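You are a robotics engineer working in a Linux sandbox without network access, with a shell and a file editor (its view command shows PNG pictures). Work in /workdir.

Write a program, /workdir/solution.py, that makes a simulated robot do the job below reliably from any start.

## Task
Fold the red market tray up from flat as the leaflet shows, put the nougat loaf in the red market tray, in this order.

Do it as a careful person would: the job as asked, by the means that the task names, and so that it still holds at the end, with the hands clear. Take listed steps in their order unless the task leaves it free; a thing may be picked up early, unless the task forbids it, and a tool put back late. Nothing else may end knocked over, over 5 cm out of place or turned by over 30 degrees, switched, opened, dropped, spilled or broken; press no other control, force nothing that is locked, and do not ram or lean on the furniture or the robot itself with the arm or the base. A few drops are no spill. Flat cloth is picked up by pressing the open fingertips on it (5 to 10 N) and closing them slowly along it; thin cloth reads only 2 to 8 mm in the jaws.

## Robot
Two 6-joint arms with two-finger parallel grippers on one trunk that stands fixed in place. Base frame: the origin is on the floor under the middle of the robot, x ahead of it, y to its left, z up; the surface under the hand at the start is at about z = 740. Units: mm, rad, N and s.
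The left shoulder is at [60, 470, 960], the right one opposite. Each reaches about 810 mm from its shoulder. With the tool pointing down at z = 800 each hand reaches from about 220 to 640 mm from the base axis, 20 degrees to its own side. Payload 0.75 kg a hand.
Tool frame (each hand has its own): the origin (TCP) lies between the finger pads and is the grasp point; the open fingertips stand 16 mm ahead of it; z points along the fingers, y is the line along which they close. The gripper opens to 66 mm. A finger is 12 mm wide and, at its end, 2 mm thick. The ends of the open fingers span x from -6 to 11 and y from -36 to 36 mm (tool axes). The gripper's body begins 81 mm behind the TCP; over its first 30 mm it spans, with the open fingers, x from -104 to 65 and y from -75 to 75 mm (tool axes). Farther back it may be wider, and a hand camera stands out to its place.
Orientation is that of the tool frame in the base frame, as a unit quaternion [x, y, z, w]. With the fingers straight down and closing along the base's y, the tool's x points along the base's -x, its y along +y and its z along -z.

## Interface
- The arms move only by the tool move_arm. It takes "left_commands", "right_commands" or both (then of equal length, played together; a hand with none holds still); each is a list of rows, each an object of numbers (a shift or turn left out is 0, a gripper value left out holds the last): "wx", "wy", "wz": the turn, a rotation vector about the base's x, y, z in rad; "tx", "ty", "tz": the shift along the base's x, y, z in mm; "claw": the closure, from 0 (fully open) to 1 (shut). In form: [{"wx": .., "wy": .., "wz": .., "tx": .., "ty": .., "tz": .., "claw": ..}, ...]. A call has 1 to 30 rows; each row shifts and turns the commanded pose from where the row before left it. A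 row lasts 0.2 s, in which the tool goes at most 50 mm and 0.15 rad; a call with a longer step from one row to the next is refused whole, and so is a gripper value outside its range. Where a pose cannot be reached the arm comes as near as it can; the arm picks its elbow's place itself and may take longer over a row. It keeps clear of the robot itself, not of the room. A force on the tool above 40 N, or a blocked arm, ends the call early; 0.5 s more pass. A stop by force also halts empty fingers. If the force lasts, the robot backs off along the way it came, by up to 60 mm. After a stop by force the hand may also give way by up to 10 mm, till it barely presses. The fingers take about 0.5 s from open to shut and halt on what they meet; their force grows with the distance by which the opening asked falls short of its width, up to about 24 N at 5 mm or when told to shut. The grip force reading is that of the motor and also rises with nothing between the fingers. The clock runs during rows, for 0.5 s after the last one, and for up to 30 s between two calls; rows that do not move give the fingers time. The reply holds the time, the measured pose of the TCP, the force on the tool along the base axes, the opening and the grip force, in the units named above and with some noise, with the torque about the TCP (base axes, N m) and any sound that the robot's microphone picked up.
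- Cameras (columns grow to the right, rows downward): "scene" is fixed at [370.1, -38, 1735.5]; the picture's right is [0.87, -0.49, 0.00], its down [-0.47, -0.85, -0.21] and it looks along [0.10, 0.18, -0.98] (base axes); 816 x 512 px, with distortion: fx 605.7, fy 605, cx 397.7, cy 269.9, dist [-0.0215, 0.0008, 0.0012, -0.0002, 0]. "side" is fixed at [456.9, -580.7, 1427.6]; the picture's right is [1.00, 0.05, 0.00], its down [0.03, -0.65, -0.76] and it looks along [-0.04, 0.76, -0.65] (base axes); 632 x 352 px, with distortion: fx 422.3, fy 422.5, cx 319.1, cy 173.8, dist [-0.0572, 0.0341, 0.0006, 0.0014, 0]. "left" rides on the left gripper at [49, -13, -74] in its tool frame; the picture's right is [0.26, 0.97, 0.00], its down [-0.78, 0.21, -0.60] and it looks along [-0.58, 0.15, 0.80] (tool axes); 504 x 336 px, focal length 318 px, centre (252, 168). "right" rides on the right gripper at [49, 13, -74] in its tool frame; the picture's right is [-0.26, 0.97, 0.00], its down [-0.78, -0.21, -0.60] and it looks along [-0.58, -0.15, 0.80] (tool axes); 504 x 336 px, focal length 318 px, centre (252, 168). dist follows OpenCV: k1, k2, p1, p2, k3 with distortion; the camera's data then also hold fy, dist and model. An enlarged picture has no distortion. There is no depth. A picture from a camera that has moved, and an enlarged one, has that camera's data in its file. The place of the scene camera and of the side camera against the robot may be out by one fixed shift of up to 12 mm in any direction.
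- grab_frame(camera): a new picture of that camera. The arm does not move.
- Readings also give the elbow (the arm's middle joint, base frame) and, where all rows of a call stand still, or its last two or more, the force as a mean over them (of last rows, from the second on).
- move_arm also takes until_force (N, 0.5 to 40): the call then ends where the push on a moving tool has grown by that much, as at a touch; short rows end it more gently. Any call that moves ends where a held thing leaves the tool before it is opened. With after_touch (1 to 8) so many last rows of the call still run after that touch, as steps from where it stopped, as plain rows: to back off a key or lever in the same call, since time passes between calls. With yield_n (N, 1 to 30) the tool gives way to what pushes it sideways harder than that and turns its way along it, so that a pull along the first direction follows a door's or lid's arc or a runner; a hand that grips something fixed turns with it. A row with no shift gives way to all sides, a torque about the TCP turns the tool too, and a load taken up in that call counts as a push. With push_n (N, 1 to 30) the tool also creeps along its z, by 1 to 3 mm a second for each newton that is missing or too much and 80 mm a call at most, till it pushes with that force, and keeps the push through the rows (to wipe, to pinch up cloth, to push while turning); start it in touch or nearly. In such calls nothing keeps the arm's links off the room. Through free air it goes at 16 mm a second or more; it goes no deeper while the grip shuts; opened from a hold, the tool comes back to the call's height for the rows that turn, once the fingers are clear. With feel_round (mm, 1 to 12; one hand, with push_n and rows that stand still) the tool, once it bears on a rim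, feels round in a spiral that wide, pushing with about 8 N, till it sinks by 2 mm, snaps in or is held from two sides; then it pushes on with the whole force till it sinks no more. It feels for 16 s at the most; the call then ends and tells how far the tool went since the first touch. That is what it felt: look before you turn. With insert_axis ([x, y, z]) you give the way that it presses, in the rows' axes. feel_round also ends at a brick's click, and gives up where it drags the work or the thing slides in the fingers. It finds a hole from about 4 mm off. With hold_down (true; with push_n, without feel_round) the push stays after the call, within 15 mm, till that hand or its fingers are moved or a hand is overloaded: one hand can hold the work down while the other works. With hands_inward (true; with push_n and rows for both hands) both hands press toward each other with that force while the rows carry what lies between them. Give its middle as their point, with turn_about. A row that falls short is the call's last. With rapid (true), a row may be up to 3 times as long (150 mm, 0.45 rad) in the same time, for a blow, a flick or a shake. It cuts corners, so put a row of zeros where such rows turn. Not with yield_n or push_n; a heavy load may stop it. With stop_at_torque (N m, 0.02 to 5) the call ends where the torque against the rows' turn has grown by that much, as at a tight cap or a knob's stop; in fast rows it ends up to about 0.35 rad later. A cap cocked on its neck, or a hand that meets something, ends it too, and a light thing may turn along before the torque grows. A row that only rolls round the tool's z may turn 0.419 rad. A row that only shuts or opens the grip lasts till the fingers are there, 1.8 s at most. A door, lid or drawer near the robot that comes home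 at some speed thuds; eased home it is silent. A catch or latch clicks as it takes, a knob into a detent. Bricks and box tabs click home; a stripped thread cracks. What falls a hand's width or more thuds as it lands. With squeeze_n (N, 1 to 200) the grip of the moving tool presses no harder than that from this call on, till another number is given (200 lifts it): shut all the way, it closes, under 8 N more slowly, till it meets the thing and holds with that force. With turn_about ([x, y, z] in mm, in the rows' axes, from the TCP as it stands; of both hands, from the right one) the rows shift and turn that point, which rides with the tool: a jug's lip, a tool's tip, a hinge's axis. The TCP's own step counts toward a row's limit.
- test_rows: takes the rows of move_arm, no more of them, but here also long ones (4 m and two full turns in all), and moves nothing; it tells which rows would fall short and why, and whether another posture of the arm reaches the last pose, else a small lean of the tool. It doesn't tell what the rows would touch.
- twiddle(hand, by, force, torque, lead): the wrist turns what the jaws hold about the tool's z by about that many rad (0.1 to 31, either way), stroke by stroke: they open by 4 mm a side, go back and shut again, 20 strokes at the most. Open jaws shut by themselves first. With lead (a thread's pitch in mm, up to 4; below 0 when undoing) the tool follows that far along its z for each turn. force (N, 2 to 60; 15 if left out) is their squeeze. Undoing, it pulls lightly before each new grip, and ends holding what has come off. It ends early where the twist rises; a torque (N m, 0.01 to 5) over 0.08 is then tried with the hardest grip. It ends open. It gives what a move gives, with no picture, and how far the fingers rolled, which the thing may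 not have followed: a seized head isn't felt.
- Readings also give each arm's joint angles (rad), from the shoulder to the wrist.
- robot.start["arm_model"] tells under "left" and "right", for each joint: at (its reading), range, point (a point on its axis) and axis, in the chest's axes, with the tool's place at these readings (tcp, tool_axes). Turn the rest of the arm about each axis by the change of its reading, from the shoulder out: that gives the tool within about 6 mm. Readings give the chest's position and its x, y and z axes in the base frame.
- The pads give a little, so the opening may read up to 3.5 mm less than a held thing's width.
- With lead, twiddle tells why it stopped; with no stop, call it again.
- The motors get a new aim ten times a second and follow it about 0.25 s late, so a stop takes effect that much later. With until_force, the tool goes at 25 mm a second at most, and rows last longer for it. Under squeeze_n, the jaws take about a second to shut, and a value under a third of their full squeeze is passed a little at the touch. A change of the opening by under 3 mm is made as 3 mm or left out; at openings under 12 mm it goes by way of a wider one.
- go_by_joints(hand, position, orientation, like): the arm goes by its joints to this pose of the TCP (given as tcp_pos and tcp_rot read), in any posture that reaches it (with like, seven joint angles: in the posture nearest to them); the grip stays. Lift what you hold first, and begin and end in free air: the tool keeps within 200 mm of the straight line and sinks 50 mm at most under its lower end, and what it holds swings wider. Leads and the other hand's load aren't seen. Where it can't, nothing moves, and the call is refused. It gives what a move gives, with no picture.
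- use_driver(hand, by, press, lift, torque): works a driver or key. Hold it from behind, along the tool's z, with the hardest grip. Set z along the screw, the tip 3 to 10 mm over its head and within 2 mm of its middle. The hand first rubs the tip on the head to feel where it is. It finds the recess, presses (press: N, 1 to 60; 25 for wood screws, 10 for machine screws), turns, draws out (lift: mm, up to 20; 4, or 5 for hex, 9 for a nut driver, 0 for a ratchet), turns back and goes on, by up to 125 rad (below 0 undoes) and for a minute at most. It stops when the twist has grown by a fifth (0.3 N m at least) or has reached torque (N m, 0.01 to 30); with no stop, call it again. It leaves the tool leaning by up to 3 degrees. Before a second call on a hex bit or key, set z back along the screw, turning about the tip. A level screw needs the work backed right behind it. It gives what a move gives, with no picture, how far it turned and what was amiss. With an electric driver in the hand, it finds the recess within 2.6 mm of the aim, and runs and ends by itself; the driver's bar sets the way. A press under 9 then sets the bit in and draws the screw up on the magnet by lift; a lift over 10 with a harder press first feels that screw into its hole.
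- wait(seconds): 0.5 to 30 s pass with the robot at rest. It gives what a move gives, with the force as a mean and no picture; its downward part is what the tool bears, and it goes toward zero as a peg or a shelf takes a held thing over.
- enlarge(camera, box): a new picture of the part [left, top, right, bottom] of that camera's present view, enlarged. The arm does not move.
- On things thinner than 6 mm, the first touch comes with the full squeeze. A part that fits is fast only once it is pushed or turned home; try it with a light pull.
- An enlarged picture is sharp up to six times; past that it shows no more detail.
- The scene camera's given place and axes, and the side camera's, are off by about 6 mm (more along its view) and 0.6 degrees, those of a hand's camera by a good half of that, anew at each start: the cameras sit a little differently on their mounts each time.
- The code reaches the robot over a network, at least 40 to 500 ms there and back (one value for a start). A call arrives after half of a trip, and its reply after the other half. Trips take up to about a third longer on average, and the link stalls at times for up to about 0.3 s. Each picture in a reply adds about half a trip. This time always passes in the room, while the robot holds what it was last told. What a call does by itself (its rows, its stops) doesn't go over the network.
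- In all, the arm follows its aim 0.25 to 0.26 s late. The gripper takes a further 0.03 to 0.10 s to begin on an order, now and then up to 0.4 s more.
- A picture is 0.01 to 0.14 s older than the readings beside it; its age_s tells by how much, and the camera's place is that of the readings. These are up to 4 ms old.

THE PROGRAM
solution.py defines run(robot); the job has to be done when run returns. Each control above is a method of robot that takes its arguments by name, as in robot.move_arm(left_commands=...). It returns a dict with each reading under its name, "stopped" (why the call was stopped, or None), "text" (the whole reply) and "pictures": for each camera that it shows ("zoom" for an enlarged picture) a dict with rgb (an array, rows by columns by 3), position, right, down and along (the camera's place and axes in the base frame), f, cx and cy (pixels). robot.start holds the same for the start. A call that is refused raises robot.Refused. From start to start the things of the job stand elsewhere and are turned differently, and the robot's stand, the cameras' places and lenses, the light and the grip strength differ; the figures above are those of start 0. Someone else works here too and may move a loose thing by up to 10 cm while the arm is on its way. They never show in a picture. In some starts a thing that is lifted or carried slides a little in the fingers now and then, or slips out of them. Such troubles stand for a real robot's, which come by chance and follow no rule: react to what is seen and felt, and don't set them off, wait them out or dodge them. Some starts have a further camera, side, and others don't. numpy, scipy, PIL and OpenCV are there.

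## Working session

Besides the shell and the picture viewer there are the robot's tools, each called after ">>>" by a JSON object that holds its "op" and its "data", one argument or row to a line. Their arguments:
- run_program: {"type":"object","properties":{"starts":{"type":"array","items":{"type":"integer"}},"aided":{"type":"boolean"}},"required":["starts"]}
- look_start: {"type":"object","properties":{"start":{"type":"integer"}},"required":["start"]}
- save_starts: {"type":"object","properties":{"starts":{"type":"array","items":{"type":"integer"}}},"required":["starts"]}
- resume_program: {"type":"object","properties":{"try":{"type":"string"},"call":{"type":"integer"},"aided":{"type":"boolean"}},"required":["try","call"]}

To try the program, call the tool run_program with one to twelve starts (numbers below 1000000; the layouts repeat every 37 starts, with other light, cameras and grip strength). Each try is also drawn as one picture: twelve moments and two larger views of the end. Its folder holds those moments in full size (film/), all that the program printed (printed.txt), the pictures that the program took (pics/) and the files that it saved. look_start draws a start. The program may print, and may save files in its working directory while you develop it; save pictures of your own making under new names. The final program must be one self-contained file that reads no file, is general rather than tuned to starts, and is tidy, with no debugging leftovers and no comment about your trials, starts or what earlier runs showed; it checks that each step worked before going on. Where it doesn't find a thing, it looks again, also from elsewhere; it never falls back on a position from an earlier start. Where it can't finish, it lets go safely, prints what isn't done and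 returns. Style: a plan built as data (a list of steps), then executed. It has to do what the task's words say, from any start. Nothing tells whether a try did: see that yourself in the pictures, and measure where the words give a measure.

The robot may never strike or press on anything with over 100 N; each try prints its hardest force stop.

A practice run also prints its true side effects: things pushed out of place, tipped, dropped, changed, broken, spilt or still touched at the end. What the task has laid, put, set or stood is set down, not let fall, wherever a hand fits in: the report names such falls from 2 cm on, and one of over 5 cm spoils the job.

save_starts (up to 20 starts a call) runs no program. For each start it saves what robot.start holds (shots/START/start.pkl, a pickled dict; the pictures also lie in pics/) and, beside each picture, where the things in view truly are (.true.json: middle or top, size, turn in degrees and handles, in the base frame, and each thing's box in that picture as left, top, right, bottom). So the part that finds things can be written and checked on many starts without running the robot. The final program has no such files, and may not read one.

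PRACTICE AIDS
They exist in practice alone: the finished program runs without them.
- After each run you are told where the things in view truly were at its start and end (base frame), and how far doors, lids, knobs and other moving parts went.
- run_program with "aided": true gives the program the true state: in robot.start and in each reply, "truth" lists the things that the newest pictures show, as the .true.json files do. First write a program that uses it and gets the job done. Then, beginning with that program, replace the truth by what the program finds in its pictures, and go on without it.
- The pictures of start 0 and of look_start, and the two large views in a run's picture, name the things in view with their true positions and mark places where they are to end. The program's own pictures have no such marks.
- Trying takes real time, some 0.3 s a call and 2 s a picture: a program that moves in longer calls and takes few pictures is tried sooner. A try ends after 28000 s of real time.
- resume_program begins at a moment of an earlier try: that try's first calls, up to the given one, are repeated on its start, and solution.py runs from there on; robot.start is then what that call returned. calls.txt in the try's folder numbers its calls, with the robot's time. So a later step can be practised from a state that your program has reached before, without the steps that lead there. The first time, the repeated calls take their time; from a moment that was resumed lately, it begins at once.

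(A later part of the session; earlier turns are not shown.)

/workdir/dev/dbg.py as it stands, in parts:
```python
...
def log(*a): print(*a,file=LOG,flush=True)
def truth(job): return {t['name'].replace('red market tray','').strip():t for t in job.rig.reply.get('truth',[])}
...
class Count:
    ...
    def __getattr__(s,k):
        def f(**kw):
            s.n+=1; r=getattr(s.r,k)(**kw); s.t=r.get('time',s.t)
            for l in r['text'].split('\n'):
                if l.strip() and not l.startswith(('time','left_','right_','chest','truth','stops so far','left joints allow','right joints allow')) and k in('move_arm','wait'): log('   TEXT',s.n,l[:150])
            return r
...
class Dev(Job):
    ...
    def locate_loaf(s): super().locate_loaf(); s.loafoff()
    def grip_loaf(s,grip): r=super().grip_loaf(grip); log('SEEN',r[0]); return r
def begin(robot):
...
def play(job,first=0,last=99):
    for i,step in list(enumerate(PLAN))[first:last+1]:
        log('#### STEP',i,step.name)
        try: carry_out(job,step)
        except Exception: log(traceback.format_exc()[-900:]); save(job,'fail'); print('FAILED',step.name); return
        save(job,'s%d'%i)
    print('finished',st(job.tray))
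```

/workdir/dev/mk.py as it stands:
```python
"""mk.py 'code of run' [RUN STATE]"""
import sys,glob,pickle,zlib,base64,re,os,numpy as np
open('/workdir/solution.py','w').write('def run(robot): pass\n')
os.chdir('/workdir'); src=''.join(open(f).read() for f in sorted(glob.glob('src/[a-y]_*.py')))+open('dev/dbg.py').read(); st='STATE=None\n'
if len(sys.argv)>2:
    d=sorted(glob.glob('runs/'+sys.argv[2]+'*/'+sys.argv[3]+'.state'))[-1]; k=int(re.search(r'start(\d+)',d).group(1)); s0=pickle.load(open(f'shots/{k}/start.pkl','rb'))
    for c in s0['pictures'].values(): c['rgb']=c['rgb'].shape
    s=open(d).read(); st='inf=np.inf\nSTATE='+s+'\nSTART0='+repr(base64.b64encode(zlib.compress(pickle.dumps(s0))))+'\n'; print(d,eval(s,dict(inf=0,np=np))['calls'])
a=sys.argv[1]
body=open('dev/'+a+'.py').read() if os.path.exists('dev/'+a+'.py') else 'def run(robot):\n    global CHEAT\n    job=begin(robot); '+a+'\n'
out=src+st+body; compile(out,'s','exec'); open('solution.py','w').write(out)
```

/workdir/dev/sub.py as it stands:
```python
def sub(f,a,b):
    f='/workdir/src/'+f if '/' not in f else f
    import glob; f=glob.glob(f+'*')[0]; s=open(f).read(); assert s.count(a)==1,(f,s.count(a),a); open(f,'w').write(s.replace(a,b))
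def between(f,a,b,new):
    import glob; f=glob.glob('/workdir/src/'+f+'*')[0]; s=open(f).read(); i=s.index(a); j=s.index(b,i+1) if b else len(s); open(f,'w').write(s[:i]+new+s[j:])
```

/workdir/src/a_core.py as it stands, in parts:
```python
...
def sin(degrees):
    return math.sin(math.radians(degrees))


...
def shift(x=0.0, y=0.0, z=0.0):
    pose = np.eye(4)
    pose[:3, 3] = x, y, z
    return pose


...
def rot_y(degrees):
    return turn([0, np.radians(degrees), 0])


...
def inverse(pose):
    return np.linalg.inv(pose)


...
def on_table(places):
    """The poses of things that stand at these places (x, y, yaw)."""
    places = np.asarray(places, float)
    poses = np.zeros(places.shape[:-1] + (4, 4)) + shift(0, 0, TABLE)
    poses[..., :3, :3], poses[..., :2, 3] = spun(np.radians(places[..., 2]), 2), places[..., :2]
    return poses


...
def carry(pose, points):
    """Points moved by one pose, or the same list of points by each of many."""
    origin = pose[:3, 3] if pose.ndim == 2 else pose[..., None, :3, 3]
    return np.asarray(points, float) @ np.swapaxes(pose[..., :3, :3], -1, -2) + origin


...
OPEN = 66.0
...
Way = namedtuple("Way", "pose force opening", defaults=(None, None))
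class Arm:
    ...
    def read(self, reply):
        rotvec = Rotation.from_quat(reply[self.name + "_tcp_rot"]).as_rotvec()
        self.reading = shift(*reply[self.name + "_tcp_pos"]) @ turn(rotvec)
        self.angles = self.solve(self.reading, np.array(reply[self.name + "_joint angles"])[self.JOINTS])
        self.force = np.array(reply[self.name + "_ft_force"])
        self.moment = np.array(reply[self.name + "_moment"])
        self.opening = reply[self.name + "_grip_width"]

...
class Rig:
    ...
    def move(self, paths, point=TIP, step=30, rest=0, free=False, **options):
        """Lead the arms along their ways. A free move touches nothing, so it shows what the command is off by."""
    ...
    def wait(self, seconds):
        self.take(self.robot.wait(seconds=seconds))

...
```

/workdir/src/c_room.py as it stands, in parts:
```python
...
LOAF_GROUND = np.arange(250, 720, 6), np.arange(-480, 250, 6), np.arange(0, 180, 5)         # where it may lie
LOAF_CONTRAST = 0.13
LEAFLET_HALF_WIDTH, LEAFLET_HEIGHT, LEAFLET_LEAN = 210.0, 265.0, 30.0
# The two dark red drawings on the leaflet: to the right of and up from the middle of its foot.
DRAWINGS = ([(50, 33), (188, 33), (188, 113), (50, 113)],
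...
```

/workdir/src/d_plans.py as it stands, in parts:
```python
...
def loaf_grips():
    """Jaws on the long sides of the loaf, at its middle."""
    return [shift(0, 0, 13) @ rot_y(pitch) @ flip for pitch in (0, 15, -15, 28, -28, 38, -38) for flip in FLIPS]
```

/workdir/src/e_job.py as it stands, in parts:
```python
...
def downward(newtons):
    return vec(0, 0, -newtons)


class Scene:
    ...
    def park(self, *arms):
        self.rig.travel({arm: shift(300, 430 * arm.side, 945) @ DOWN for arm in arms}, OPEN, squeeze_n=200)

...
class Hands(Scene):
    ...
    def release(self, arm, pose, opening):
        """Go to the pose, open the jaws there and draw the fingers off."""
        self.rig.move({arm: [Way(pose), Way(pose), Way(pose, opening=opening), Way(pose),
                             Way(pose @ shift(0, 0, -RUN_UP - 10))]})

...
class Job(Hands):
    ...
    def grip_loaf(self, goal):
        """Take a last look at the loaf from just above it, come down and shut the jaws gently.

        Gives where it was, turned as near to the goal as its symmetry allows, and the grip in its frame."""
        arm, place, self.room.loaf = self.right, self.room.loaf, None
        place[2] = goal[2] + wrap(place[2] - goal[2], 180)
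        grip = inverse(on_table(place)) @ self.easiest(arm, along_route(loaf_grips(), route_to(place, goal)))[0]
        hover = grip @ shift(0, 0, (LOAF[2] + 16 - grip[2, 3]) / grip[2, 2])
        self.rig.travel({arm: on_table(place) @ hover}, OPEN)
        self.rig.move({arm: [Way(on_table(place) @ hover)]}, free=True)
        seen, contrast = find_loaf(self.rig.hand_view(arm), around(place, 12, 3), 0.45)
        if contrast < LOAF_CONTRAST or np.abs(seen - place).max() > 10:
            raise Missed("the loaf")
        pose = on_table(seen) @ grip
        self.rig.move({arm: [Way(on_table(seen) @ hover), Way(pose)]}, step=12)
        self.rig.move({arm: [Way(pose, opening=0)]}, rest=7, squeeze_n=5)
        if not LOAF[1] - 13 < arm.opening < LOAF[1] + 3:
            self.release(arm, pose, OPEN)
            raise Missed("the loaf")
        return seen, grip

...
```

View /workdir/dev/a.png

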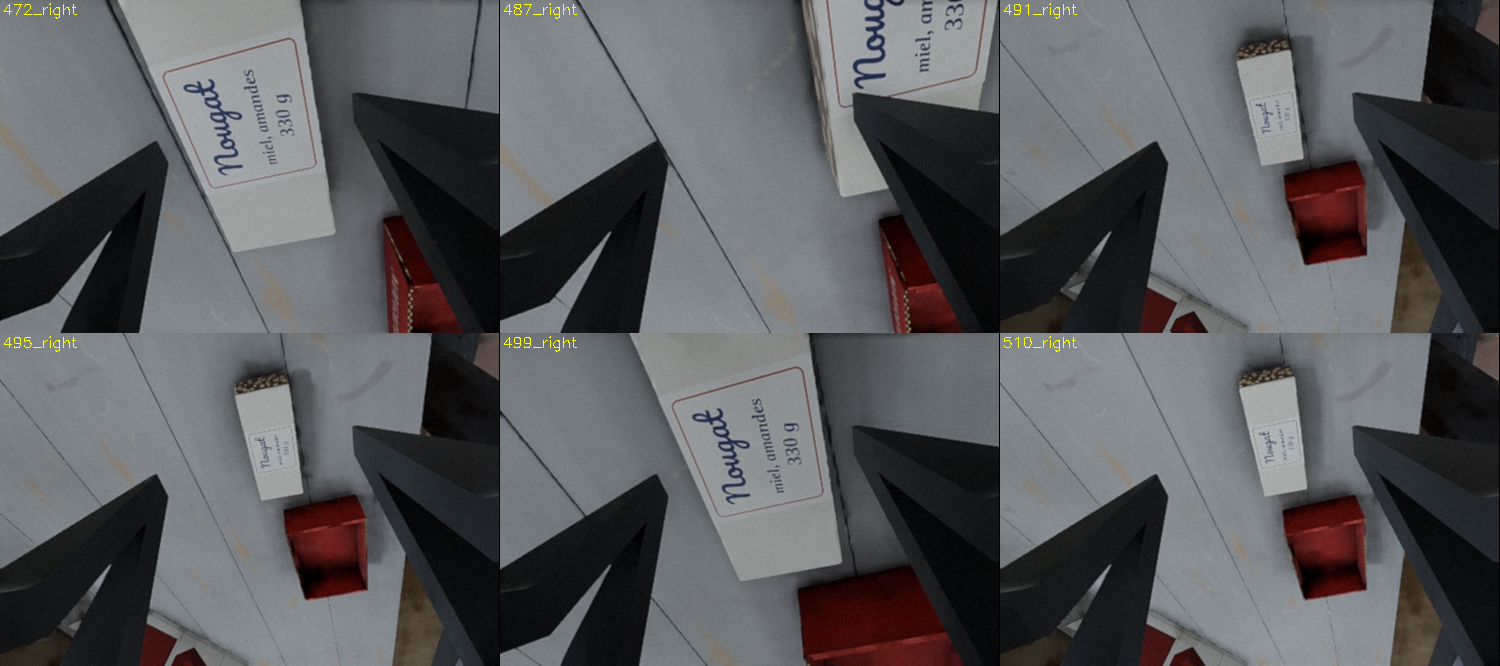

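```bash
cd /workdir && python3 - <<'E'
exec(open('dev/sub.py').read())
sub('dev/dbg.py'," and k in('move_arm','wait'): log("," and (k in('move_arm','wait') or 'heard' in l): log(")
sub('e_','rest=7, squeeze_n=5)','rest=7, squeeze_n=LOAF_SQUEEZE)')
sub('c_','LOAF_CONTRAST = 0.13\n','LOAF_CONTRAST = 0.13\nLOAF_SQUEEZE = 6.0\n')
E
cat > dev/e32.py <<'E'
def run(robot):
    global CHEAT,LOAF_SQUEEZE
    job=begin(robot); CHEAT=True; arm=job.right; rig=job.rig
    for S in SQ:
        LOAF_SQUEEZE=S; log('=== S',S)
        for _ in range(3):
            try: place,grip=job.grip_loaf(job.room.loaf.copy()); break
            except Missed: job.park(arm); job.locate_loaf()
        pose=on_table(place)@grip; log('force',rig.reply['right_gripper_force'],truth(job).get('nougat loaf'))
        up=shift(0,0,12)@pose
        rig.move({arm:[Way(up,downward(-3.2))]},step=4,rest=2); log('force',rig.reply['right_gripper_force'],truth(job).get('nougat loaf'))
        for k in range(2): rig.wait(4); log('w',arm.opening,arm.force,truth(job).get('nougat loaf'))
        rig.move({arm:[Way(shift(0,40,0)@up,downward(-3.2)),Way(up,downward(-3.2))]},step=20,rest=2); log(truth(job).get('nougat loaf'))
        rig.move({arm:[Way(pose)]},step=4,rest=2); arm.aim=arm.tool; job.release(arm,arm.tips,OPEN); job.room.loaf=place
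SQ=(5,6,6.8)
E
python3 dev/mk.py e32 052 s0
```

```text
runs/052_start0/s0.state 39
```

>>> {"op": "resume_program", "data": {
  "try": "052_start0",
  "call": 39,
  "aided": true
}}

```text
start 0: the program ran to its end; ended at 227 s after 34 calls; force stops 0; side effects: none; picture: runs/061_start0/film.png
truly, at the start (base frame, mm): red market tray middle [428.0, 219.0, 741.0], turned 83.0 degrees; nougat loaf middle [447.0, -132.0, 757.0], turned -13.0 degrees; red market tray inside top [424.0, 219.0, 742.0], turned 83.0 degrees; red market tray left inner wall middle [408.0, 54.0, 741.0], turned to -0.0 degrees (shut 90.0, open 0.0); red market tray left wall top middle [411.0, 80.0, 741.0], turned to -0.0 degrees (shut 90.0, open 0.0); red market tray right back ear middle [368.0, 338.0, 741.0], turned to 0.0 degrees (shut 90.0, open 0.0); red market tray back wall middle [353.0, 228.0, 741.0], turned to -0.0 degrees (shut 90.0, open 0.0); red market tray left outer wall middle [414.0, 105.0, 741.0], turned to 0.0 degrees (shut 90.0, open 0.0); red market tray left back ear middle [341.0, 118.0, 741.0], turned to 0.0 degrees (shut 90.0, open 0.0); red market tray right outer wall middle [442.0, 332.0, 741.0], turned to 0.0 degrees (shut 90.0, open 0.0); red market tray right wall top middle [445.0, 358.0, 741.0], turned to -0.0 degrees (shut 90.0, open 0.0); red market tray right inner wall middle [448.0, 383.0, 741.0], turned to -0.0 degrees (shut 90.0, open 0.0); red market tray left front ear middle [488.0, 100.0, 741.0], turned to -0.0 degrees (shut 90.0, open 0.0); red market tray right front ear middle [515.0, 320.0, 741.0], turned to 0.0 degrees (shut 90.0, open 0.0); red market tray front wall middle [503.0, 210.0, 741.0], turned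 to -0.0 degrees (shut 90.0, open 0.0)
truly, at the end (base frame, mm): red market tray middle [428.0, 219.0, 741.0], turned 83.0 degrees; nougat loaf middle [449.0, -139.0, 757.0], turned -14.0 degrees; red market tray inside top [424.0, 219.0, 742.0], turned 83.0 degrees; red market tray left inner wall middle [408.0, 54.0, 741.0], turned to -0.0 degrees (shut 90.0, open 0.0); red market tray left wall top middle [411.0, 80.0, 741.0], turned to -0.0 degrees (shut 90.0, open 0.0); red market tray right back ear middle [368.0, 338.0, 741.0], turned to 0.0 degrees (shut 90.0, open 0.0); red market tray left front ear middle [488.0, 100.0, 741.0], turned to -0.0 degrees (shut 90.0, open 0.0); red market tray left outer wall middle [414.0, 105.0, 741.0], turned to 0.0 degrees (shut 90.0, open 0.0); red market tray right inner wall middle [448.0, 383.0, 741.0], turned to -0.0 degrees (shut 90.0, open 0.0); red market tray right wall top middle [445.0, 358.0, 741.0], turned to -0.0 degrees (shut 90.0, open 0.0); red market tray right outer wall middle [442.0, 332.0, 741.0], turned to 0.0 degrees (shut 90.0, open 0.0); red market tray left back ear middle [341.0, 118.0, 741.0], turned to 0.0 degrees (shut 90.0, open 0.0); red market tray back wall middle [353.0, 228.0, 741.0], turned to -0.0 degrees (shut 90.0, open 0.0); red market tray right front ear middle [515.0, 320.0, 741.0], turned to 0.0 degrees (shut 90.0, open 0.0); red market tray front wall middle [503.0, 210.0, 741.0], turned to -0.0 degrees (shut 90.0, open 0.0)
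truly, parts that move: red market tray left inner wall turns from 90 (shut) to 0 (open) degrees: -0 at the start, -0 to -0 on the way, -0 at the end; red market tray left wall top turns from 90 (shut) to 0 (open) degrees: -0 at the start, -0 to -0 on the way, -0 at the end; red market tray right back ear turns from 90 (shut) to 0 (open) degrees: 0 at the start, 0 to 0 on the way, 0 at the end; red market tray back wall turns from 90 (shut) to 0 (open) degrees: -0 at the start, -0 to -0 on the way, -0 at the end; red market tray left outer wall turns from 90 (shut) to 0 (open) degrees: 0 at the start, 0 to 0 on the way, 0 at the end; red market tray left back ear turns from 90 (shut) to 0 (open) degrees: 0 at the start, 0 to 0 on the way, 0 at the end; red market tray right outer wall turns from 90 (shut) to 0 (open) degrees: 0 at the start, 0 to 0 on the way, 0 at the end; red market tray right wall top turns from 90 (shut) to 0 (open) degrees: -0 at the start, -0 to -0 on the way, -0 at the end
```

```bash
cd /workdir && dev/C 061 . 230 | sed "s/'name': 'nougat loaf', //; s/'size': [^]]*], //"
```

```text
runs/061_start0/
=== S 5
 * grip_loaf right option 0 strain 0.39
   41 travel<grip_loaf  r e[0,1,1] r[0,0,1] F[2,-2,2] w66.0 | @428,219/83 loaf447,-132,757/-13
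   42 grip_loaf<grip_loaf  r e[-1,-1,0] r[0,0,0] F[2,-1,2] w66.0 | 
   44 grip_loaf<grip_loaf  r e[0,-1,0] r[0,0,0] F[1,-2,2] w66.0 | 
   45 grip_loaf<grip_loaf  r e[0,0,-2] r[0,0,0] F[2,-2,4] w46.8 | loaf446,-134,757/-13
SEEN [ 448.5 -135.5  166. ]
force 3.2 {'centre': [446.0, -134.0, 757.0], 'yaw': -13.0, 'tilt': 0, 'foot_top_z': [740.0, 774.0]}
   46 <module><_run_code  r e[-2,1,-4] r[0,1,0] F[1,0,-7] w46.8 | loaf445,-135,765/-14
force 3.9 {'centre': [445.0, -135.0, 765.0], 'yaw': -14.0, 'tilt': 1, 'foot_top_z': [747.0, 784.0]}
w 46.8 [ 0.2  1.3 -6.2] {'centre': [446.0, -134.0, 766.0], 'yaw': -14.0, 'tilt': 5, 'foot_top_z': [743.0, 789.0]}
w 46.8 [ 2.1  1.4 -6.2] {'centre': [448.0, -133.0, 767.0], 'yaw': -14.0, 'tilt': 8, 'foot_top_z': [740.0, 794.0]}
   49 <module><_run_code  r e[-3,-1,-3] r[0,0,0] F[6,-6,-6] w46.8 | loaf447,-136,758/-14
{'centre': [447.0, -136.0, 758.0], 'yaw': -14.0, 'tilt': 1, 'foot_top_z': [740.0, 776.0]}
   50 <module><_run_code  r e[-2,-3,2] r[0,0,0] F[-1,-1,5] w47.0 | 
   51 release<<module>  r e[-1,1,-2] r[0,0,0] F[0,1,-4] w65.8 | 
=== S 6
 * grip_loaf right option 0 strain 0.41
   53 grip_loaf<grip_loaf  r e[0,0,0] r[0,0,0] F[1,0,2] w65.8 | 
   55 grip_loaf<grip_loaf  r e[0,0,0] r[0,0,0] F[2,-1,2] w65.8 | 
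   56 grip_loaf<grip_loaf  r e[-2,1,-2] r[0,0,1] F[-3,3,2] w46.3 | loaf447,-138,757/-13
SEEN [ 447.5 -138.5  166. ]
force 4.3 {'centre': [447.0, -138.0, 757.0], 'yaw': -13.0, 'tilt': 0, 'foot_top_z': [740.0, 774.0]}
   57 <module><_run_code  r e[-1,1,-3] r[0,1,0] F[1,0,-7] w46.1 | 
force 3.4 {'centre': [447.0, -138.0, 757.0], 'yaw': -13.0, 'tilt': 1, 'foot_top_z': [740.0, 775.0]}
w 46.1 [ 1.3  1.  -5.7] {'centre': [448.0, -137.0, 759.0], 'yaw': -13.0, 'tilt': 0, 'foot_top_z': [742.0, 777.0]}
w 46.1 [ 1.9  0.9 -5.6] {'centre': [449.0, -137.0, 761.0], 'yaw': -13.0, 'tilt': 0, 'foot_top_z': [744.0, 779.0]}
   60 <module><_run_code  r e[0,0,-2] r[0,0,0] F[7,-7,-6] w46.1 | 
{'centre': [448.0, -137.0, 757.0], 'yaw': -13.0, 'tilt': 0, 'foot_top_z': [740.0, 774.0]}
   61 <module><_run_code  r e[-1,-2,4] r[0,0,0] F[0,0,7] w46.6 | 
   62 release<<module>  r e[-1,-1,-2] r[0,0,0] F[0,1,-4] w66.0 | 
=== S 6.8
 * grip_loaf right option 0 strain 0.38
   64 grip_loaf<grip_loaf  r e[-1,1,-1] r[0,0,0] F[-5,6,0] w66.0 | 
   66 grip_loaf<grip_loaf  r e[0,1,0] r[0,0,0] F[2,-1,1] w66.0 | 
   67 grip_loaf<grip_loaf  r e[0,1,-1] r[0,0,0] F[-1,0,4] w45.6 | 
SEEN [ 449.5 -141.   165.5]
force 5.7 {'centre': [448.0, -139.0, 757.0], 'yaw': -14.0, 'tilt': 0, 'foot_top_z': [740.0, 774.0]}
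   68 <module><_run_code  r e[-1,1,-4] r[0,0,0] F[2,-1,-7] w45.6 | loaf447,-140,765/-14
force 4.1 {'centre': [447.0, -140.0, 765.0], 'yaw': -14.0, 'tilt': 0, 'foot_top_z': [748.0, 783.0]}
w 45.6 [ 2.4  2.3 -7.3] {'centre': [448.0, -139.0, 767.0], 'yaw': -14.0, 'tilt': 0, 'foot_top_z': [750.0, 785.0]}
w 45.6 [ 3.7  3.2 -6. ] {'centre': [449.0, -138.0, 769.0], 'yaw': -14.0, 'tilt': 0, 'foot_top_z': [752.0, 786.0]}
   71 <module><_run_code  r e[-1,-1,-2] r[0,0,0] F[7,-6,-6] w45.6 | loaf449,-140,757/-14
{'centre': [449.0, -140.0, 757.0], 'yaw': -14.0, 'tilt': 0, 'foot_top_z': [740.0, 774.0]}
   72 <module><_run_code  r e[0,-1,2] r[0,0,0] F[0,0,5] w45.6 | 
   73 release<<module>  r e[0,1,-3] r[0,0,0] F[0,0,-4] w65.5 | 
```

```bash
cd /workdir && sed -i 's/^SQ=.*/SQ=(8.5,10)/' dev/e32.py && python3 dev/mk.py e32 052 s0
```

```text
runs/052_start0/s0.state 39
```

>>> {"op": "resume_program", "data": {
  "try": "052_start0",
  "call": 39,
  "aided": true
}}

```text
start 0: the program crashed; ended at 275 s after 47 calls; force stops 0; side effects: nougat loaf broken; picture: runs/062_start0/film.png
truly, at the start (base frame, mm): red market tray middle [428.0, 219.0, 741.0], turned 83.0 degrees; nougat loaf middle [447.0, -132.0, 757.0], turned -13.0 degrees; red market tray inside top [424.0, 219.0, 742.0], turned 83.0 degrees; red market tray left inner wall middle [408.0, 54.0, 741.0], turned to -0.0 degrees (shut 90.0, open 0.0); red market tray left wall top middle [411.0, 80.0, 741.0], turned to -0.0 degrees (shut 90.0, open 0.0); red market tray right back ear middle [368.0, 338.0, 741.0], turned to 0.0 degrees (shut 90.0, open 0.0); red market tray back wall middle [353.0, 228.0, 741.0], turned to -0.0 degrees (shut 90.0, open 0.0); red market tray left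 outer wall middle [414.0, 105.0, 741.0], turned to 0.0 degrees (shut 90.0, open 0.0); red market tray left back ear middle [341.0, 118.0, 741.0], turned to 0.0 degrees (shut 90.0, open 0.0); red market tray right outer wall middle [442.0, 332.0, 741.0], turned to 0.0 degrees (shut 90.0, open 0.0); red market tray right wall top middle [445.0, 358.0, 741.0], turned to -0.0 degrees (shut 90.0, open 0.0); red market tray right inner wall middle [448.0, 383.0, 741.0], turned to -0.0 degrees (shut 90.0, open 0.0); red market tray left front ear middle [488.0, 100.0, 741.0], turned to -0.0 degrees (shut 90.0, open 0.0); red market tray right front ear middle [515.0, 320.0, 741.0], turned to 0.0 degrees (shut 90.0, open 0.0); red market tray front wall middle [503.0, 210.0, 741.0], turned to -0.0 degrees (shut 90.0, open 0.0)
truly, at the end (base frame, mm): red market tray middle [428.0, 219.0, 741.0], turned 83.0 degrees; nougat loaf middle [445.0, -138.0, 757.0], turned -12.0 degrees; red market tray inside top [424.0, 219.0, 742.0], turned 83.0 degrees; red market tray right back ear middle [368.0, 338.0, 741.0], turned to 0.0 degrees (shut 90.0, open 0.0); red market tray right inner wall middle [448.0, 383.0, 741.0], turned to -0.0 degrees (shut 90.0, open 0.0); red market tray right wall top middle [445.0, 358.0, 741.0], turned to -0.0 degrees (shut 90.0, open 0.0); red market tray right outer wall middle [442.0, 332.0, 741.0], turned to 0.0 degrees (shut 90.0, open 0.0); red market tray left inner wall middle [408.0, 54.0, 741.0], turned to -0.0 degrees (shut 90.0, open 0.0); red market tray back wall middle [353.0, 228.0, 741.0], turned to -0.0 degrees (shut 90.0, open 0.0); red market tray left wall top middle [411.0, 80.0, 741.0], turned to -0.0 degrees (shut 90.0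, open 0.0); red market tray left back ear middle [341.0, 118.0, 741.0], turned to 0.0 degrees (shut 90.0, open 0.0); red market tray left outer wall middle [414.0, 105.0, 741.0], turned to 0.0 degrees (shut 90.0, open 0.0); red market tray right front ear middle [515.0, 320.0, 741.0], turned to 0.0 degrees (shut 90.0, open 0.0); red market tray left front ear middle [488.0, 100.0, 741.0], turned to -0.0 degrees (shut 90.0, open 0.0); red market tray front wall middle [503.0, 210.0, 741.0], turned to -0.0 degrees (shut 90.0, open 0.0)
truly, parts that move: red market tray left inner wall turns from 90 (shut) to 0 (open) degrees: -0 at the start, -0 to -0 on the way, -0 at the end; red market tray left wall top turns from 90 (shut) to 0 (open) degrees: -0 at the start, -0 to -0 on the way, -0 at the end; red market tray right back ear turns from 90 (shut) to 0 (open) degrees: 0 at the start, 0 to 0 on the way, 0 at the end; red market tray back wall turns from 90 (shut) to 0 (open) degrees: -0 at the start, -0 to -0 on the way, -0 at the end; red market tray left outer wall turns from 90 (shut) to 0 (open) degrees: 0 at the start, 0 to 0 on the way, 0 at the end; red market tray left back ear turns from 90 (shut) to 0 (open) degrees: 0 at the start, 0 to 0 on the way, 0 at the end; red market tray right outer wall turns from 90 (shut) to 0 (open) degrees: 0 at the start, 0 to 0 on the way, 0 at the end; red market tray right wall top turns from 90 (shut) to 0 (open) degrees: -0 at the start, -0 to -0 on the way, -0 at the end
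Traceback (most recent call last):
  File "solution.py", line 1576, in run
    try: place,grip=job.grip_loaf(job.room.loaf.copy()); break
                    ~~~~~~~~~~~~~^^^^^^^^^^^^^^^^^^^^^^
  File "solution.py", line 1544, in grip_loaf
    def grip_loaf(s,grip): r=super().grip_loaf(grip); log('SEEN',r[0]); return r
                             ~~~~~~~~~~~~~~~~~^^^^^^
  File "solution.py", line 1372, in grip_loaf
    raise Missed("the loaf")
<run_path>.Missed: the loaf

During handling of the above exception, another exception occurred:

Traceback (most recent call last):
  File "solution.py", line 1577, in run
    except Missed: job.park(arm); job.locate_loaf()
                                  ~~~~~~~~~~~~~~~^^
  File "solution.py", line 1543, in locate_loaf
    def locate_loaf(s): super().locate_loaf(); s.loafoff()
                        ~~~~~~~~~~~~~~~~~~~^^
  File "solution.py", line 1351, in locate_loaf
    raise Failed("the loaf is not to be seen")
<run_path>.Failed: the loaf is not to be seen
```

```bash
cd /workdir && dev/C 062 '^(===|force|w |\{|   TEXT|   [0-9]+ <mod)' 230 | sed "s/'name': 'nougat loaf', //; s/'size': [^]]*], //"
```

```text
runs/062_start0/
=== S 8.5
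force 6.5 {'centre': [446.0, -134.0, 757.0], 'yaw': -14.0, 'tilt': 0, 'foot_top_z': [740.0, 774.0]}
   46 <module><_run_code  r e[-1,-1,-2] r[0,0,0] F[3,-2,-6] w43.2 | loaf447,-134,759/-14
force 7.5 {'centre': [447.0, -134.0, 759.0], 'yaw': -14.0, 'tilt': 0, 'foot_top_z': [741.0, 776.0]}
w 42.5 [ 1.5  2.5 -5.6] {'centre': [447.0, -134.0, 759.0], 'yaw': -14.0, 'tilt': 0, 'foot_top_z': [741.0, 776.0]}
w 42.5 [ 2.3  2.  -5.7] {'centre': [448.0, -133.0, 760.0], 'yaw': -14.0, 'tilt': 0, 'foot_top_z': [743.0, 778.0]}
   49 <module><_run_code  r e[-2,-1,-2] r[0,0,0] F[7,-7,-6] w42.5 | loaf447,-135,757/-14
{'centre': [447.0, -135.0, 757.0], 'yaw': -14.0, 'tilt': 0, 'foot_top_z': [740.0, 774.0]}
   50 <module><_run_code  r e[0,-3,4] r[-1,0,0] F[1,-1,6] w42.5 | 
=== S 10
```

```bash
cd /workdir
python3 - <<'E'
exec(open('dev/sub.py').read())
sub('d_','return [shift(0, 0, 13) @ rot_y(pitch) @ flip for','return [shift(0, 0, 5 + 7 * sin(abs(pitch))) @ rot_y(pitch) @ flip for')
E
cat > dev/e33.py <<'E'
def run(robot):
    global CHEAT
    job=begin(robot); CHEAT=True; arm=job.right; rig=job.rig; play(job,0,0)
    def rel():
        t=truth(job)['nougat loaf']; p=carry(inverse(arm.tips),np.array(t['centre'])+[job.off[0],job.off[1],0]); log('   rel',p,'z',t['foot_top_z'][0]-740,'tilt',t['tilt'],'w',arm.opening)
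    for _ in range(3):
        try: place,grip=job.grip_loaf(job.room.loaf.copy()); break
        except Missed: job.park(arm); job.locate_loaf()
    pose=on_table(place)@grip; rel(); up=shift(0,0,18)@pose; W=downward(-3.2)
    rig.move({arm:[Way(up,W)]},step=6,rest=2); rel()
    for step in (5,10,20):
        rig.move({arm:[Way(shift(0,30,0)@up,W)]},step=step,rest=1); rel()
        rig.move({arm:[Way(up,W)]},step=step,rest=1); rel()
    rig.move({arm:[Way(pose)]},step=4,rest=2); arm.aim=arm.tool; job.release(arm,arm.tips,OPEN)
E
python3 dev/mk.py e33
```

```text
(no output)
```

>>> {"op": "run_program", "data": {
  "starts": [0,2,4,5],
  "aided": true
}}

```text
start 0: the program crashed; ended at 146 s after 45 calls; force stops 0; side effects: nougat loaf is still touched; picture: runs/063_start0/film.png
truly, at the start (base frame, mm): red market tray middle [428.0, 219.0, 741.0], turned 83.0 degrees; nougat loaf middle [447.0, -132.0, 757.0], turned -13.0 degrees; red market tray inside top [424.0, 219.0, 742.0], turned 83.0 degrees; red market tray left inner wall middle [408.0, 54.0, 741.0], turned to -0.0 degrees (shut 90.0, open 0.0); red market tray left wall top middle [411.0, 80.0, 741.0], turned to -0.0 degrees (shut 90.0, open 0.0); red market tray right back ear middle [368.0, 338.0, 741.0], turned to 0.0 degrees (shut 90.0, open 0.0); red market tray back wall middle [353.0, 228.0, 741.0], turned to -0.0 degrees (shut 90.0, open 0.0); red market tray left outer wall middle [414.0, 105.0, 741.0], turned to 0.0 degrees (shut 90.0, open 0.0); red market tray left back ear middle [341.0, 118.0, 741.0], turned to 0.0 degrees (shut 90.0, open 0.0); red market tray right outer wall middle [442.0, 332.0, 741.0], turned to 0.0 degrees (shut 90.0, open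 0.0); red market tray right wall top middle [445.0, 358.0, 741.0], turned to -0.0 degrees (shut 90.0, open 0.0); red market tray right inner wall middle [448.0, 383.0, 741.0], turned to -0.0 degrees (shut 90.0, open 0.0); red market tray left front ear middle [488.0, 100.0, 741.0], turned to -0.0 degrees (shut 90.0, open 0.0); red market tray right front ear middle [515.0, 320.0, 741.0], turned to 0.0 degrees (shut 90.0, open 0.0); red market tray front wall middle [503.0, 210.0, 741.0], turned to -0.0 degrees (shut 90.0, open 0.0)
truly, at the end (base frame, mm): red market tray middle [428.0, 219.0, 741.0], turned 83.0 degrees; nougat loaf middle [447.0, -133.0, 757.0], turned -13.0 degrees; red market tray inside top [424.0, 219.0, 742.0], turned 83.0 degrees; red market tray left inner wall middle [408.0, 54.0, 741.0], turned to -0.0 degrees (shut 90.0, open 0.0); red market tray left wall top middle [411.0, 80.0, 741.0], turned to -0.0 degrees (shut 90.0, open 0.0); red market tray left front ear middle [488.0, 100.0, 741.0], turned to -0.0 degrees (shut 90.0, open 0.0); red market tray left outer wall middle [414.0, 105.0, 741.0], turned to 0.0 degrees (shut 90.0, open 0.0); red market tray right back ear middle [368.0, 338.0, 741.0], turned to 0.0 degrees (shut 90.0, open 0.0); red market tray right inner wall middle [448.0, 383.0, 741.0], turned to -0.0 degrees (shut 90.0, open 0.0); red market tray right wall top middle [445.0, 358.0, 741.0], turned to -0.0 degrees (shut 90.0, open 0.0); red market tray left back ear middle [341.0, 118.0, 741.0], turned to 0.0 degrees (shut 90.0, open 0.0); red market tray right outer wall middle [442.0, 332.0, 741.0], turned to 0.0 degrees (shut 90.0, open 0.0); red market tray back wall middle [353.0, 228.0, 741.0], turned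 to -0.0 degrees (shut 90.0, open 0.0); red market tray right front ear middle [515.0, 320.0, 741.0], turned to 0.0 degrees (shut 90.0, open 0.0); red market tray front wall middle [503.0, 210.0, 741.0], turned to -0.0 degrees (shut 90.0, open 0.0)
truly, parts that move: red market tray left inner wall turns from 90 (shut) to 0 (open) degrees: -0 at the start, -0 to -0 on the way, -0 at the end; red market tray left wall top turns from 90 (shut) to 0 (open) degrees: -0 at the start, -0 to -0 on the way, -0 at the end; red market tray right back ear turns from 90 (shut) to 0 (open) degrees: 0 at the start, 0 to 0 on the way, 0 at the end; red market tray back wall turns from 90 (shut) to 0 (open) degrees: -0 at the start, -0 to -0 on the way, -0 at the end; red market tray left outer wall turns from 90 (shut) to 0 (open) degrees: 0 at the start, 0 to 0 on the way, 0 at the end; red market tray left back ear turns from 90 (shut) to 0 (open) degrees: 0 at the start, 0 to 0 on the way, 0 at the end; red market tray right outer wall turns from 90 (shut) to 0 (open) degrees: 0 at the start, 0 to 0 on the way, 0 at the end; red market tray right wall top turns from 90 (shut) to 0 (open) degrees: -0 at the start, -0 to -0 on the way, -0 at the end
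finished @428,216/83 
Traceback (most recent call last):
  File "solution.py", line 1576, in run
    pose=on_table(place)@grip; rel(); up=shift(0,0,18)@pose; W=downward(-3.2)
                               ~~~^^
  File "solution.py", line 1572, in rel
    t=truth(job)['nougat loaf']; p=carry(inverse(arm.tips),np.array(t['centre'])+[job.off[0],job.off[1],0]); log('   rel',p,'z',t['foot_top_z'][0]-740,'tilt',t['tilt'],'w',arm.opening)
                                                                                  ^^^^^^^
AttributeError: 'Dev' object has no attribute 'off'

start 2: the program crashed; ended at 163 s after 47 calls; force stops 0; side effects: nougat loaf is still touched; picture: runs/063_start2/film.png
truly, at the start (base frame, mm): red market tray middle [466.0, 177.0, 741.0], turned 82.0 degrees; nougat loaf middle [441.0, -196.0, 757.0], turned 140.0 degrees; red market tray inside top [462.0, 178.0, 742.0], turned 82.0 degrees; red market tray back wall middle [391.0, 188.0, 741.0], turned to -0.0 degrees (shut 90.0, open 0.0); red market tray right back ear middle [408.0, 297.0, 741.0], turned to 0.0 degrees (shut 90.0, open 0.0); red market tray left back ear middle [378.0, 78.0, 741.0], turned to 0.0 degrees (shut 90.0, open 0.0); red market tray right outer wall middle [481.0, 291.0, 741.0], turned to 0.0 degrees (shut 90.0, open 0.0); red market tray right wall top middle [485.0, 316.0, 741.0], turned to -0.0 degrees (shut 90.0, open 0.0); red market tray left outer wall middle [450.0, 64.0, 741.0], turned to 0.0 degrees (shut 90.0, open 0.0); red market tray front wall middle [541.0, 167.0, 741.0], turned to -0.0 degrees (shut 90.0, open 0.0); red market tray right inner wall middle [488.0, 342.0, 741.0], turned to -0.0 degrees (shut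 90.0, open 0.0); red market tray left wall top middle [447.0, 38.0, 741.0], turned to -0.0 degrees (shut 90.0, open 0.0); red market tray right front ear middle [554.0, 277.0, 741.0], turned to 0.0 degrees (shut 90.0, open 0.0); red market tray left inner wall middle [443.0, 13.0, 741.0], turned to -0.0 degrees (shut 90.0, open 0.0); red market tray left front ear middle [524.0, 58.0, 741.0], turned to -0.0 degrees (shut 90.0, open 0.0)
truly, at the end (base frame, mm): red market tray middle [466.0, 177.0, 741.0], turned 82.0 degrees; nougat loaf middle [439.0, -198.0, 757.0], turned 140.0 degrees; red market tray inside top [462.0, 178.0, 742.0], turned 82.0 degrees; red market tray left inner wall middle [443.0, 13.0, 741.0], turned to -0.0 degrees (shut 90.0, open 0.0); red market tray left wall top middle [447.0, 38.0, 741.0], turned to -0.0 degrees (shut 90.0, open 0.0); red market tray left outer wall middle [450.0, 64.0, 741.0], turned to 0.0 degrees (shut 90.0, open 0.0); red market tray left front ear middle [524.0, 58.0, 741.0], turned to -0.0 degrees (shut 90.0, open 0.0); red market tray right back ear middle [408.0, 297.0, 741.0], turned to 0.0 degrees (shut 90.0, open 0.0); red market tray left back ear middle [378.0, 78.0, 741.0], turned to 0.0 degrees (shut 90.0, open 0.0); red market tray right inner wall middle [488.0, 342.0, 741.0], turned to -0.0 degrees (shut 90.0, open 0.0); red market tray right wall top middle [485.0, 316.0, 741.0], turned to -0.0 degrees (shut 90.0, open 0.0); red market tray right outer wall middle [481.0, 291.0, 741.0], turned to 0.0 degrees (shut 90.0, open 0.0); red market tray back wall middle [391.0, 188.0, 741.0], turned to -0.0 degrees (shut 90.0, open 0.0); red market tray right front ear middle [554.0, 277.0, 741.0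], turned to 0.0 degrees (shut 90.0, open 0.0); red market tray front wall middle [541.0, 167.0, 741.0], turned to -0.0 degrees (shut 90.0, open 0.0)
truly, parts that move: red market tray back wall turns from 90 (shut) to 0 (open) degrees: -0 at the start, -0 to -0 on the way, -0 at the end; red market tray right back ear turns from 90 (shut) to 0 (open) degrees: 0 at the start, 0 to 0 on the way, 0 at the end; red market tray left back ear turns from 90 (shut) to 0 (open) degrees: 0 at the start, 0 to 0 on the way, 0 at the end; red market tray right outer wall turns from 90 (shut) to 0 (open) degrees: 0 at the start, 0 to 0 on the way, 0 at the end; red market tray right wall top turns from 90 (shut) to 0 (open) degrees: -0 at the start, -0 to -0 on the way, -0 at the end; red market tray left outer wall turns from 90 (shut) to 0 (open) degrees: 0 at the start, 0 to 0 on the way, 0 at the end; red market tray front wall turns from 90 (shut) to 0 (open) degrees: -0 at the start, -0 to -0 on the way, -0 at the end; red market tray right inner wall turns from 90 (shut) to 0 (open) degrees: -0 at the start, -0 to -0 on the way, -0 at the end
finished @467,180/82 
Traceback (most recent call last):
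  File "solution.py", line 1576, in run
    pose=on_table(place)@grip; rel(); up=shift(0,0,18)@pose; W=downward(-3.2)
                               ~~~^^
  File "solution.py", line 1572, in rel
    t=truth(job)['nougat loaf']; p=carry(inverse(arm.tips),np.array(t['centre'])+[job.off[0],job.off[1],0]); log('   rel',p,'z',t['foot_top_z'][0]-740,'tilt',t['tilt'],'w',arm.opening)
                                                                                  ^^^^^^^
AttributeError: 'Dev' object has no attribute 'off'

start 4: the program crashed; ended at 144 s after 45 calls; force stops 0; side effects: nougat loaf is still touched; picture: runs/063_start4/film.png
truly, at the start (base frame, mm): red market tray middle [522.0, 216.0, 741.0], turned -167.0 degrees; nougat loaf middle [416.0, -117.0, 757.0], turned -87.0 degrees; red market tray inside top [523.0, 212.0, 742.0], turned -167.0 degrees; red market tray right front ear middle [398.0, 264.0, 741.0], turned to 0.0 degrees (shut 90.0, open 0.0); red market tray front wall middle [506.0, 290.0, 741.0], turned to -0.0 degrees (shut 90.0, open 0.0); red market tray right outer wall middle [411.0, 191.0, 741.0], turned to 0.0 degrees (shut 90.0, open 0.0); red market tray right wall top middle [386.0, 185.0, 741.0], turned to -0.0 degrees (shut 90.0, open 0.0); red market tray right inner wall middle [361.0, 180.0, 741.0], turned to -0.0 degrees (shut 90.0, open 0.0); red market tray right back ear middle [431.0, 120.0, 741.0], turned to 0.0 degrees (shut 90.0, open 0.0); red market tray left front ear middle [614.0, 313.0, 741.0], turned to -0.0 degrees (shut 90.0, open 0.0); red market tray back wall middle [539.0, 142.0, 741.0], turned to -0.0 degrees (shut 90.0, open 0.0); red market tray left outer wall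 middle [634.0, 241.0, 741.0], turned to 0.0 degrees (shut 90.0, open 0.0); red market tray left wall top middle [659.0, 247.0, 741.0], turned to -0.0 degrees (shut 90.0, open 0.0); red market tray left inner wall middle [684.0, 252.0, 741.0], turned to -0.0 degrees (shut 90.0, open 0.0); red market tray left back ear middle [647.0, 168.0, 741.0], turned to 0.0 degrees (shut 90.0, open 0.0)
truly, at the end (base frame, mm): red market tray middle [522.0, 216.0, 741.0], turned -167.0 degrees; nougat loaf middle [416.0, -117.0, 757.0], turned -86.0 degrees; red market tray inside top [523.0, 212.0, 742.0], turned -167.0 degrees; red market tray right back ear middle [431.0, 120.0, 741.0], turned to 0.0 degrees (shut 90.0, open 0.0); red market tray right front ear middle [398.0, 264.0, 741.0], turned to 0.0 degrees (shut 90.0, open 0.0); red market tray back wall middle [539.0, 142.0, 741.0], turned to -0.0 degrees (shut 90.0, open 0.0); red market tray right inner wall middle [361.0, 180.0, 741.0], turned to -0.0 degrees (shut 90.0, open 0.0); red market tray right wall top middle [386.0, 185.0, 741.0], turned to -0.0 degrees (shut 90.0, open 0.0); red market tray right outer wall middle [411.0, 191.0, 741.0], turned to 0.0 degrees (shut 90.0, open 0.0); red market tray front wall middle [506.0, 290.0, 741.0], turned to -0.0 degrees (shut 90.0, open 0.0); red market tray left back ear middle [647.0, 168.0, 741.0], turned to 0.0 degrees (shut 90.0, open 0.0); red market tray left front ear middle [614.0, 313.0, 741.0], turned to -0.0 degrees (shut 90.0, open 0.0); red market tray left outer wall middle [634.0, 241.0, 741.0], turned to 0.0 degrees (shut 90.0, open 0.0); red market tray left wall top middle [659.0, 247.0, 741.0], turned to -0.0 degrees (shut 90.0, open 0.0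)
truly, parts that move: red market tray right front ear turns from 90 (shut) to 0 (open) degrees: 0 at the start, 0 to 0 on the way, 0 at the end; red market tray front wall turns from 90 (shut) to 0 (open) degrees: -0 at the start, -0 to -0 on the way, -0 at the end; red market tray right outer wall turns from 90 (shut) to 0 (open) degrees: 0 at the start, 0 to 0 on the way, 0 at the end; red market tray right wall top turns from 90 (shut) to 0 (open) degrees: -0 at the start, -0 to -0 on the way, -0 at the end; red market tray right inner wall turns from 90 (shut) to 0 (open) degrees: -0 at the start, -0 to -0 on the way, -0 at the end; red market tray right back ear turns from 90 (shut) to 0 (open) degrees: 0 at the start, 0 to 0 on the way, 0 at the end; red market tray left front ear turns from 90 (shut) to 0 (open) degrees: -0 at the start, -0 to -0 on the way, -0 at the end; red market tray back wall turns from 90 (shut) to 0 (open) degrees: -0 at the start, -0 to -0 on the way, -0 at the end
finished @522,219/13 
Traceback (most recent call last):
  File "solution.py", line 1576, in run
    pose=on_table(place)@grip; rel(); up=shift(0,0,18)@pose; W=downward(-3.2)
                               ~~~^^
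  File "solution.py", line 1572, in rel
    t=truth(job)['nougat loaf']; p=carry(inverse(arm.tips),np.array(t['centre'])+[job.off[0],job.off[1],0]); log('   rel',p,'z',t['foot_top_z'][0]-740,'tilt',t['tilt'],'w',arm.opening)
                                                                                  ^^^^^^^
AttributeError: 'Dev' object has no attribute 'off'

start 5: the program crashed; ended at 162 s after 50 calls; force stops 0; side effects: nougat loaf is still touched; picture: runs/063_start5/film.png
truly, at the start (base frame, mm): red market tray middle [321.0, 20.0, 741.0], turned -123.0 degrees; nougat loaf middle [466.0, -218.0, 757.0], turned 158.0 degrees; red market tray inside top [324.0, 17.0, 742.0], turned -123.0 degrees; red market tray right back ear middle [323.0, -113.0, 741.0], turned to 0.0 degrees (shut 90.0, open 0.0); red market tray right inner wall middle [231.0, -120.0, 741.0], turned to -0.0 degrees (shut 90.0, open 0.0); red market tray front wall middle [257.0, 61.0, 741.0], turned to -0.0 degrees (shut 90.0, open 0.0); red market tray right wall top middle [245.0, -98.0, 741.0], turned to -0.0 degrees (shut 90.0, open 0.0); red market tray left front ear middle [319.0, 153.0, 741.0], turned to -0.0 degrees (shut 90.0, open 0.0); red market tray right outer wall middle [259.0, -77.0, 741.0], turned to 0.0 degrees (shut 90.0, open 0.0); red market tray back wall middle [384.0, -21.0, 741.0], turned to -0.0 degrees (shut 90.0, open 0.0); red market tray left outer wall middle [383.0, 116.0, 741.0], turned to 0.0 degrees (shut 90.0, open 0.0); red market tray left wall top middle [397.0, 138.0, 741.0], turned to -0.0 degrees (shut 90.0, open 0.0); red market tray left inner wall middle [411.0, 159.0, 741.0], turned to -0.0 degrees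 (shut 90.0, open 0.0); red market tray right front ear middle [199.0, -33.0, 741.0], turned to 0.0 degrees (shut 90.0, open 0.0); red market tray left back ear middle [443.0, 73.0, 741.0], turned to 0.0 degrees (shut 90.0, open 0.0); leaflet middle [697.0, 30.0, 873.0], turned -99.0 degrees
truly, at the end (base frame, mm): red market tray middle [321.0, 20.0, 741.0], turned -123.0 degrees; nougat loaf middle [465.0, -219.0, 757.0], turned 158.0 degrees; red market tray inside top [324.0, 17.0, 742.0], turned -123.0 degrees; red market tray right back ear middle [323.0, -113.0, 741.0], turned to 0.0 degrees (shut 90.0, open 0.0); red market tray back wall middle [384.0, -21.0, 741.0], turned to -0.0 degrees (shut 90.0, open 0.0); red market tray right outer wall middle [259.0, -77.0, 741.0], turned to 0.0 degrees (shut 90.0, open 0.0); red market tray right wall top middle [245.0, -98.0, 741.0], turned to -0.0 degrees (shut 90.0, open 0.0); red market tray right inner wall middle [231.0, -120.0, 741.0], turned to -0.0 degrees (shut 90.0, open 0.0); red market tray left back ear middle [443.0, 73.0, 741.0], turned to 0.0 degrees (shut 90.0, open 0.0); red market tray right front ear middle [199.0, -33.0, 741.0], turned to 0.0 degrees (shut 90.0, open 0.0); leaflet middle [697.0, 30.0, 873.0], turned -99.0 degrees; red market tray left outer wall middle [383.0, 116.0, 741.0], turned to 0.0 degrees (shut 90.0, open 0.0); red market tray front wall middle [257.0, 61.0, 741.0], turned to -0.0 degrees (shut 90.0, open 0.0); red market tray left front ear middle [319.0, 153.0, 741.0], turned to -0.0 degrees (shut 90.0, open 0.0); red market tray left inner wall middle [411.0, 159.0, 741.0], turned to -0.0 degrees (shut 90.0, open 0.0); red market tray left wall top middle [397.0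, 138.0, 741.0], turned to -0.0 degrees (shut 90.0, open 0.0)
truly, parts that move: red market tray right back ear turns from 90 (shut) to 0 (open) degrees: 0 at the start, 0 to 0 on the way, 0 at the end; red market tray right inner wall turns from 90 (shut) to 0 (open) degrees: -0 at the start, -0 to -0 on the way, -0 at the end; red market tray front wall turns from 90 (shut) to 0 (open) degrees: -0 at the start, -0 to -0 on the way, -0 at the end; red market tray right wall top turns from 90 (shut) to 0 (open) degrees: -0 at the start, -0 to -0 on the way, -0 at the end; red market tray left front ear turns from 90 (shut) to 0 (open) degrees: -0 at the start, -0 to -0 on the way, -0 at the end; red market tray right outer wall turns from 90 (shut) to 0 (open) degrees: 0 at the start, 0 to 0 on the way, 0 at the end; red market tray back wall turns from 90 (shut) to 0 (open) degrees: -0 at the start, -0 to -0 on the way, -0 at the end; red market tray left outer wall turns from 90 (shut) to 0 (open) degrees: 0 at the start, 0 to 0 on the way, 0 at the end
finished @323,20/58 
Traceback (most recent call last):
  File "solution.py", line 1576, in run
    pose=on_table(place)@grip; rel(); up=shift(0,0,18)@pose; W=downward(-3.2)
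                               ~~~^^
  File "solution.py", line 1572, in rel
    t=truth(job)['nougat loaf']; p=carry(inverse(arm.tips),np.array(t['centre'])+[job.off[0],job.off[1],0]); log('   rel',p,'z',t['foot_top_z'][0]-740,'tilt',t['tilt'],'w',arm.opening)
                                                                                  ^^^^^^^
AttributeError: 'Dev' object has no attribute 'off'
```

```bash
cd /workdir && for d in runs/063*; do echo $d; grep -E '^(SURVEY|LOAF|   rel|   TEXT|Trace|<run)' $d/log.txt | cut -c1-200; done
```

```text
runs/063_start0
SURVEY @441,223/83  [13.2  3.8 -0.3] {'near_edge': 268.0, 'leaflet': array([714., 198.,  20.]), 'loaf': array([ 457.5, -129. ,  166.5])} misfit inf
LOAF [ 457.5 -129.   166.5] off [10.5  3.  -0.5] z 757.0 tilt 0
SURVEY @428,216/83  [-0.  -2.6 -0.2] {'near_edge': 256.0, 'leaflet': array([700., 192.,  19.]), 'loaf': array([ 444.5, -135. ,  166.5])} misfit 1.1670875232853095
LOAF [ 444.5 -135.   166.5] off [-2.5 -3.  -0.5] z 757.0 tilt 0
runs/063_start2
SURVEY @458,197/83  [-7.8 20.   0.7] {'near_edge': 300.0, 'leaflet': array([695., 271.,  15.]), 'loaf': array([ 434.5, -180.5,  140.5])} misfit inf
LOAF [ 434.5 -180.5  140.5] off [-6.5 15.5  0.5] z 757.0 tilt 0
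SURVEY @467,180/82  [1.  3.4 0.4] {'near_edge': 308.0, 'leaflet': array([702., 253.,  14.]), 'loaf': array([ 441.5, -194. ,  140. ])} misfit 1.4217854076913021
LOAF [ 441.5 -194.   140. ] off [0.5 2.  0. ] z 757.0 tilt 0
runs/063_start4
SURVEY @515,213/13  [-6.9 -3.1  0.2] {'near_edge': 252.0, 'leaflet': array([730.,  78.,  -2.]), 'loaf': array([ 412. , -122.5,   93.5])} misfit inf
LOAF [ 412.  -122.5   93.5] off [-4.  -5.5  0.5] z 757.0 tilt 0
SURVEY @522,219/13  [-0.3  3.3 -0.2] {'near_edge': 256.0, 'leaflet': array([734.,  83.,  -2.]), 'loaf': array([ 415. , -114.5,   93. ])} misfit 0.9965283268652895
LOAF [ 415.  -114.5   93. ] off [-1.   2.5  0. ] z 757.0 tilt 0
runs/063_start5
SURVEY @329,34/57  [ 8.  14.2 -0.2] {'near_edge': 190.0, 'leaflet': array([602.,  52.,  -9.]), 'loaf': array([ 470.5, -204.5,  157.5])} misfit inf
LOAF [ 470.5 -204.5  157.5] off [ 4.5 13.5 -0.5] z 757.0 tilt 0
SURVEY @323,20/58  [ 2.  -0.3  0.6] {'near_edge': 190.0, 'leaflet': array([597.,  41.,  -8.]), 'loaf': array([ 468. , -217.5,  158.5])} misfit 1.5201419755389125
LOAF [ 468.  -217.5  158.5] off [2.  0.5 0.5] z 757.0 tilt 0
```

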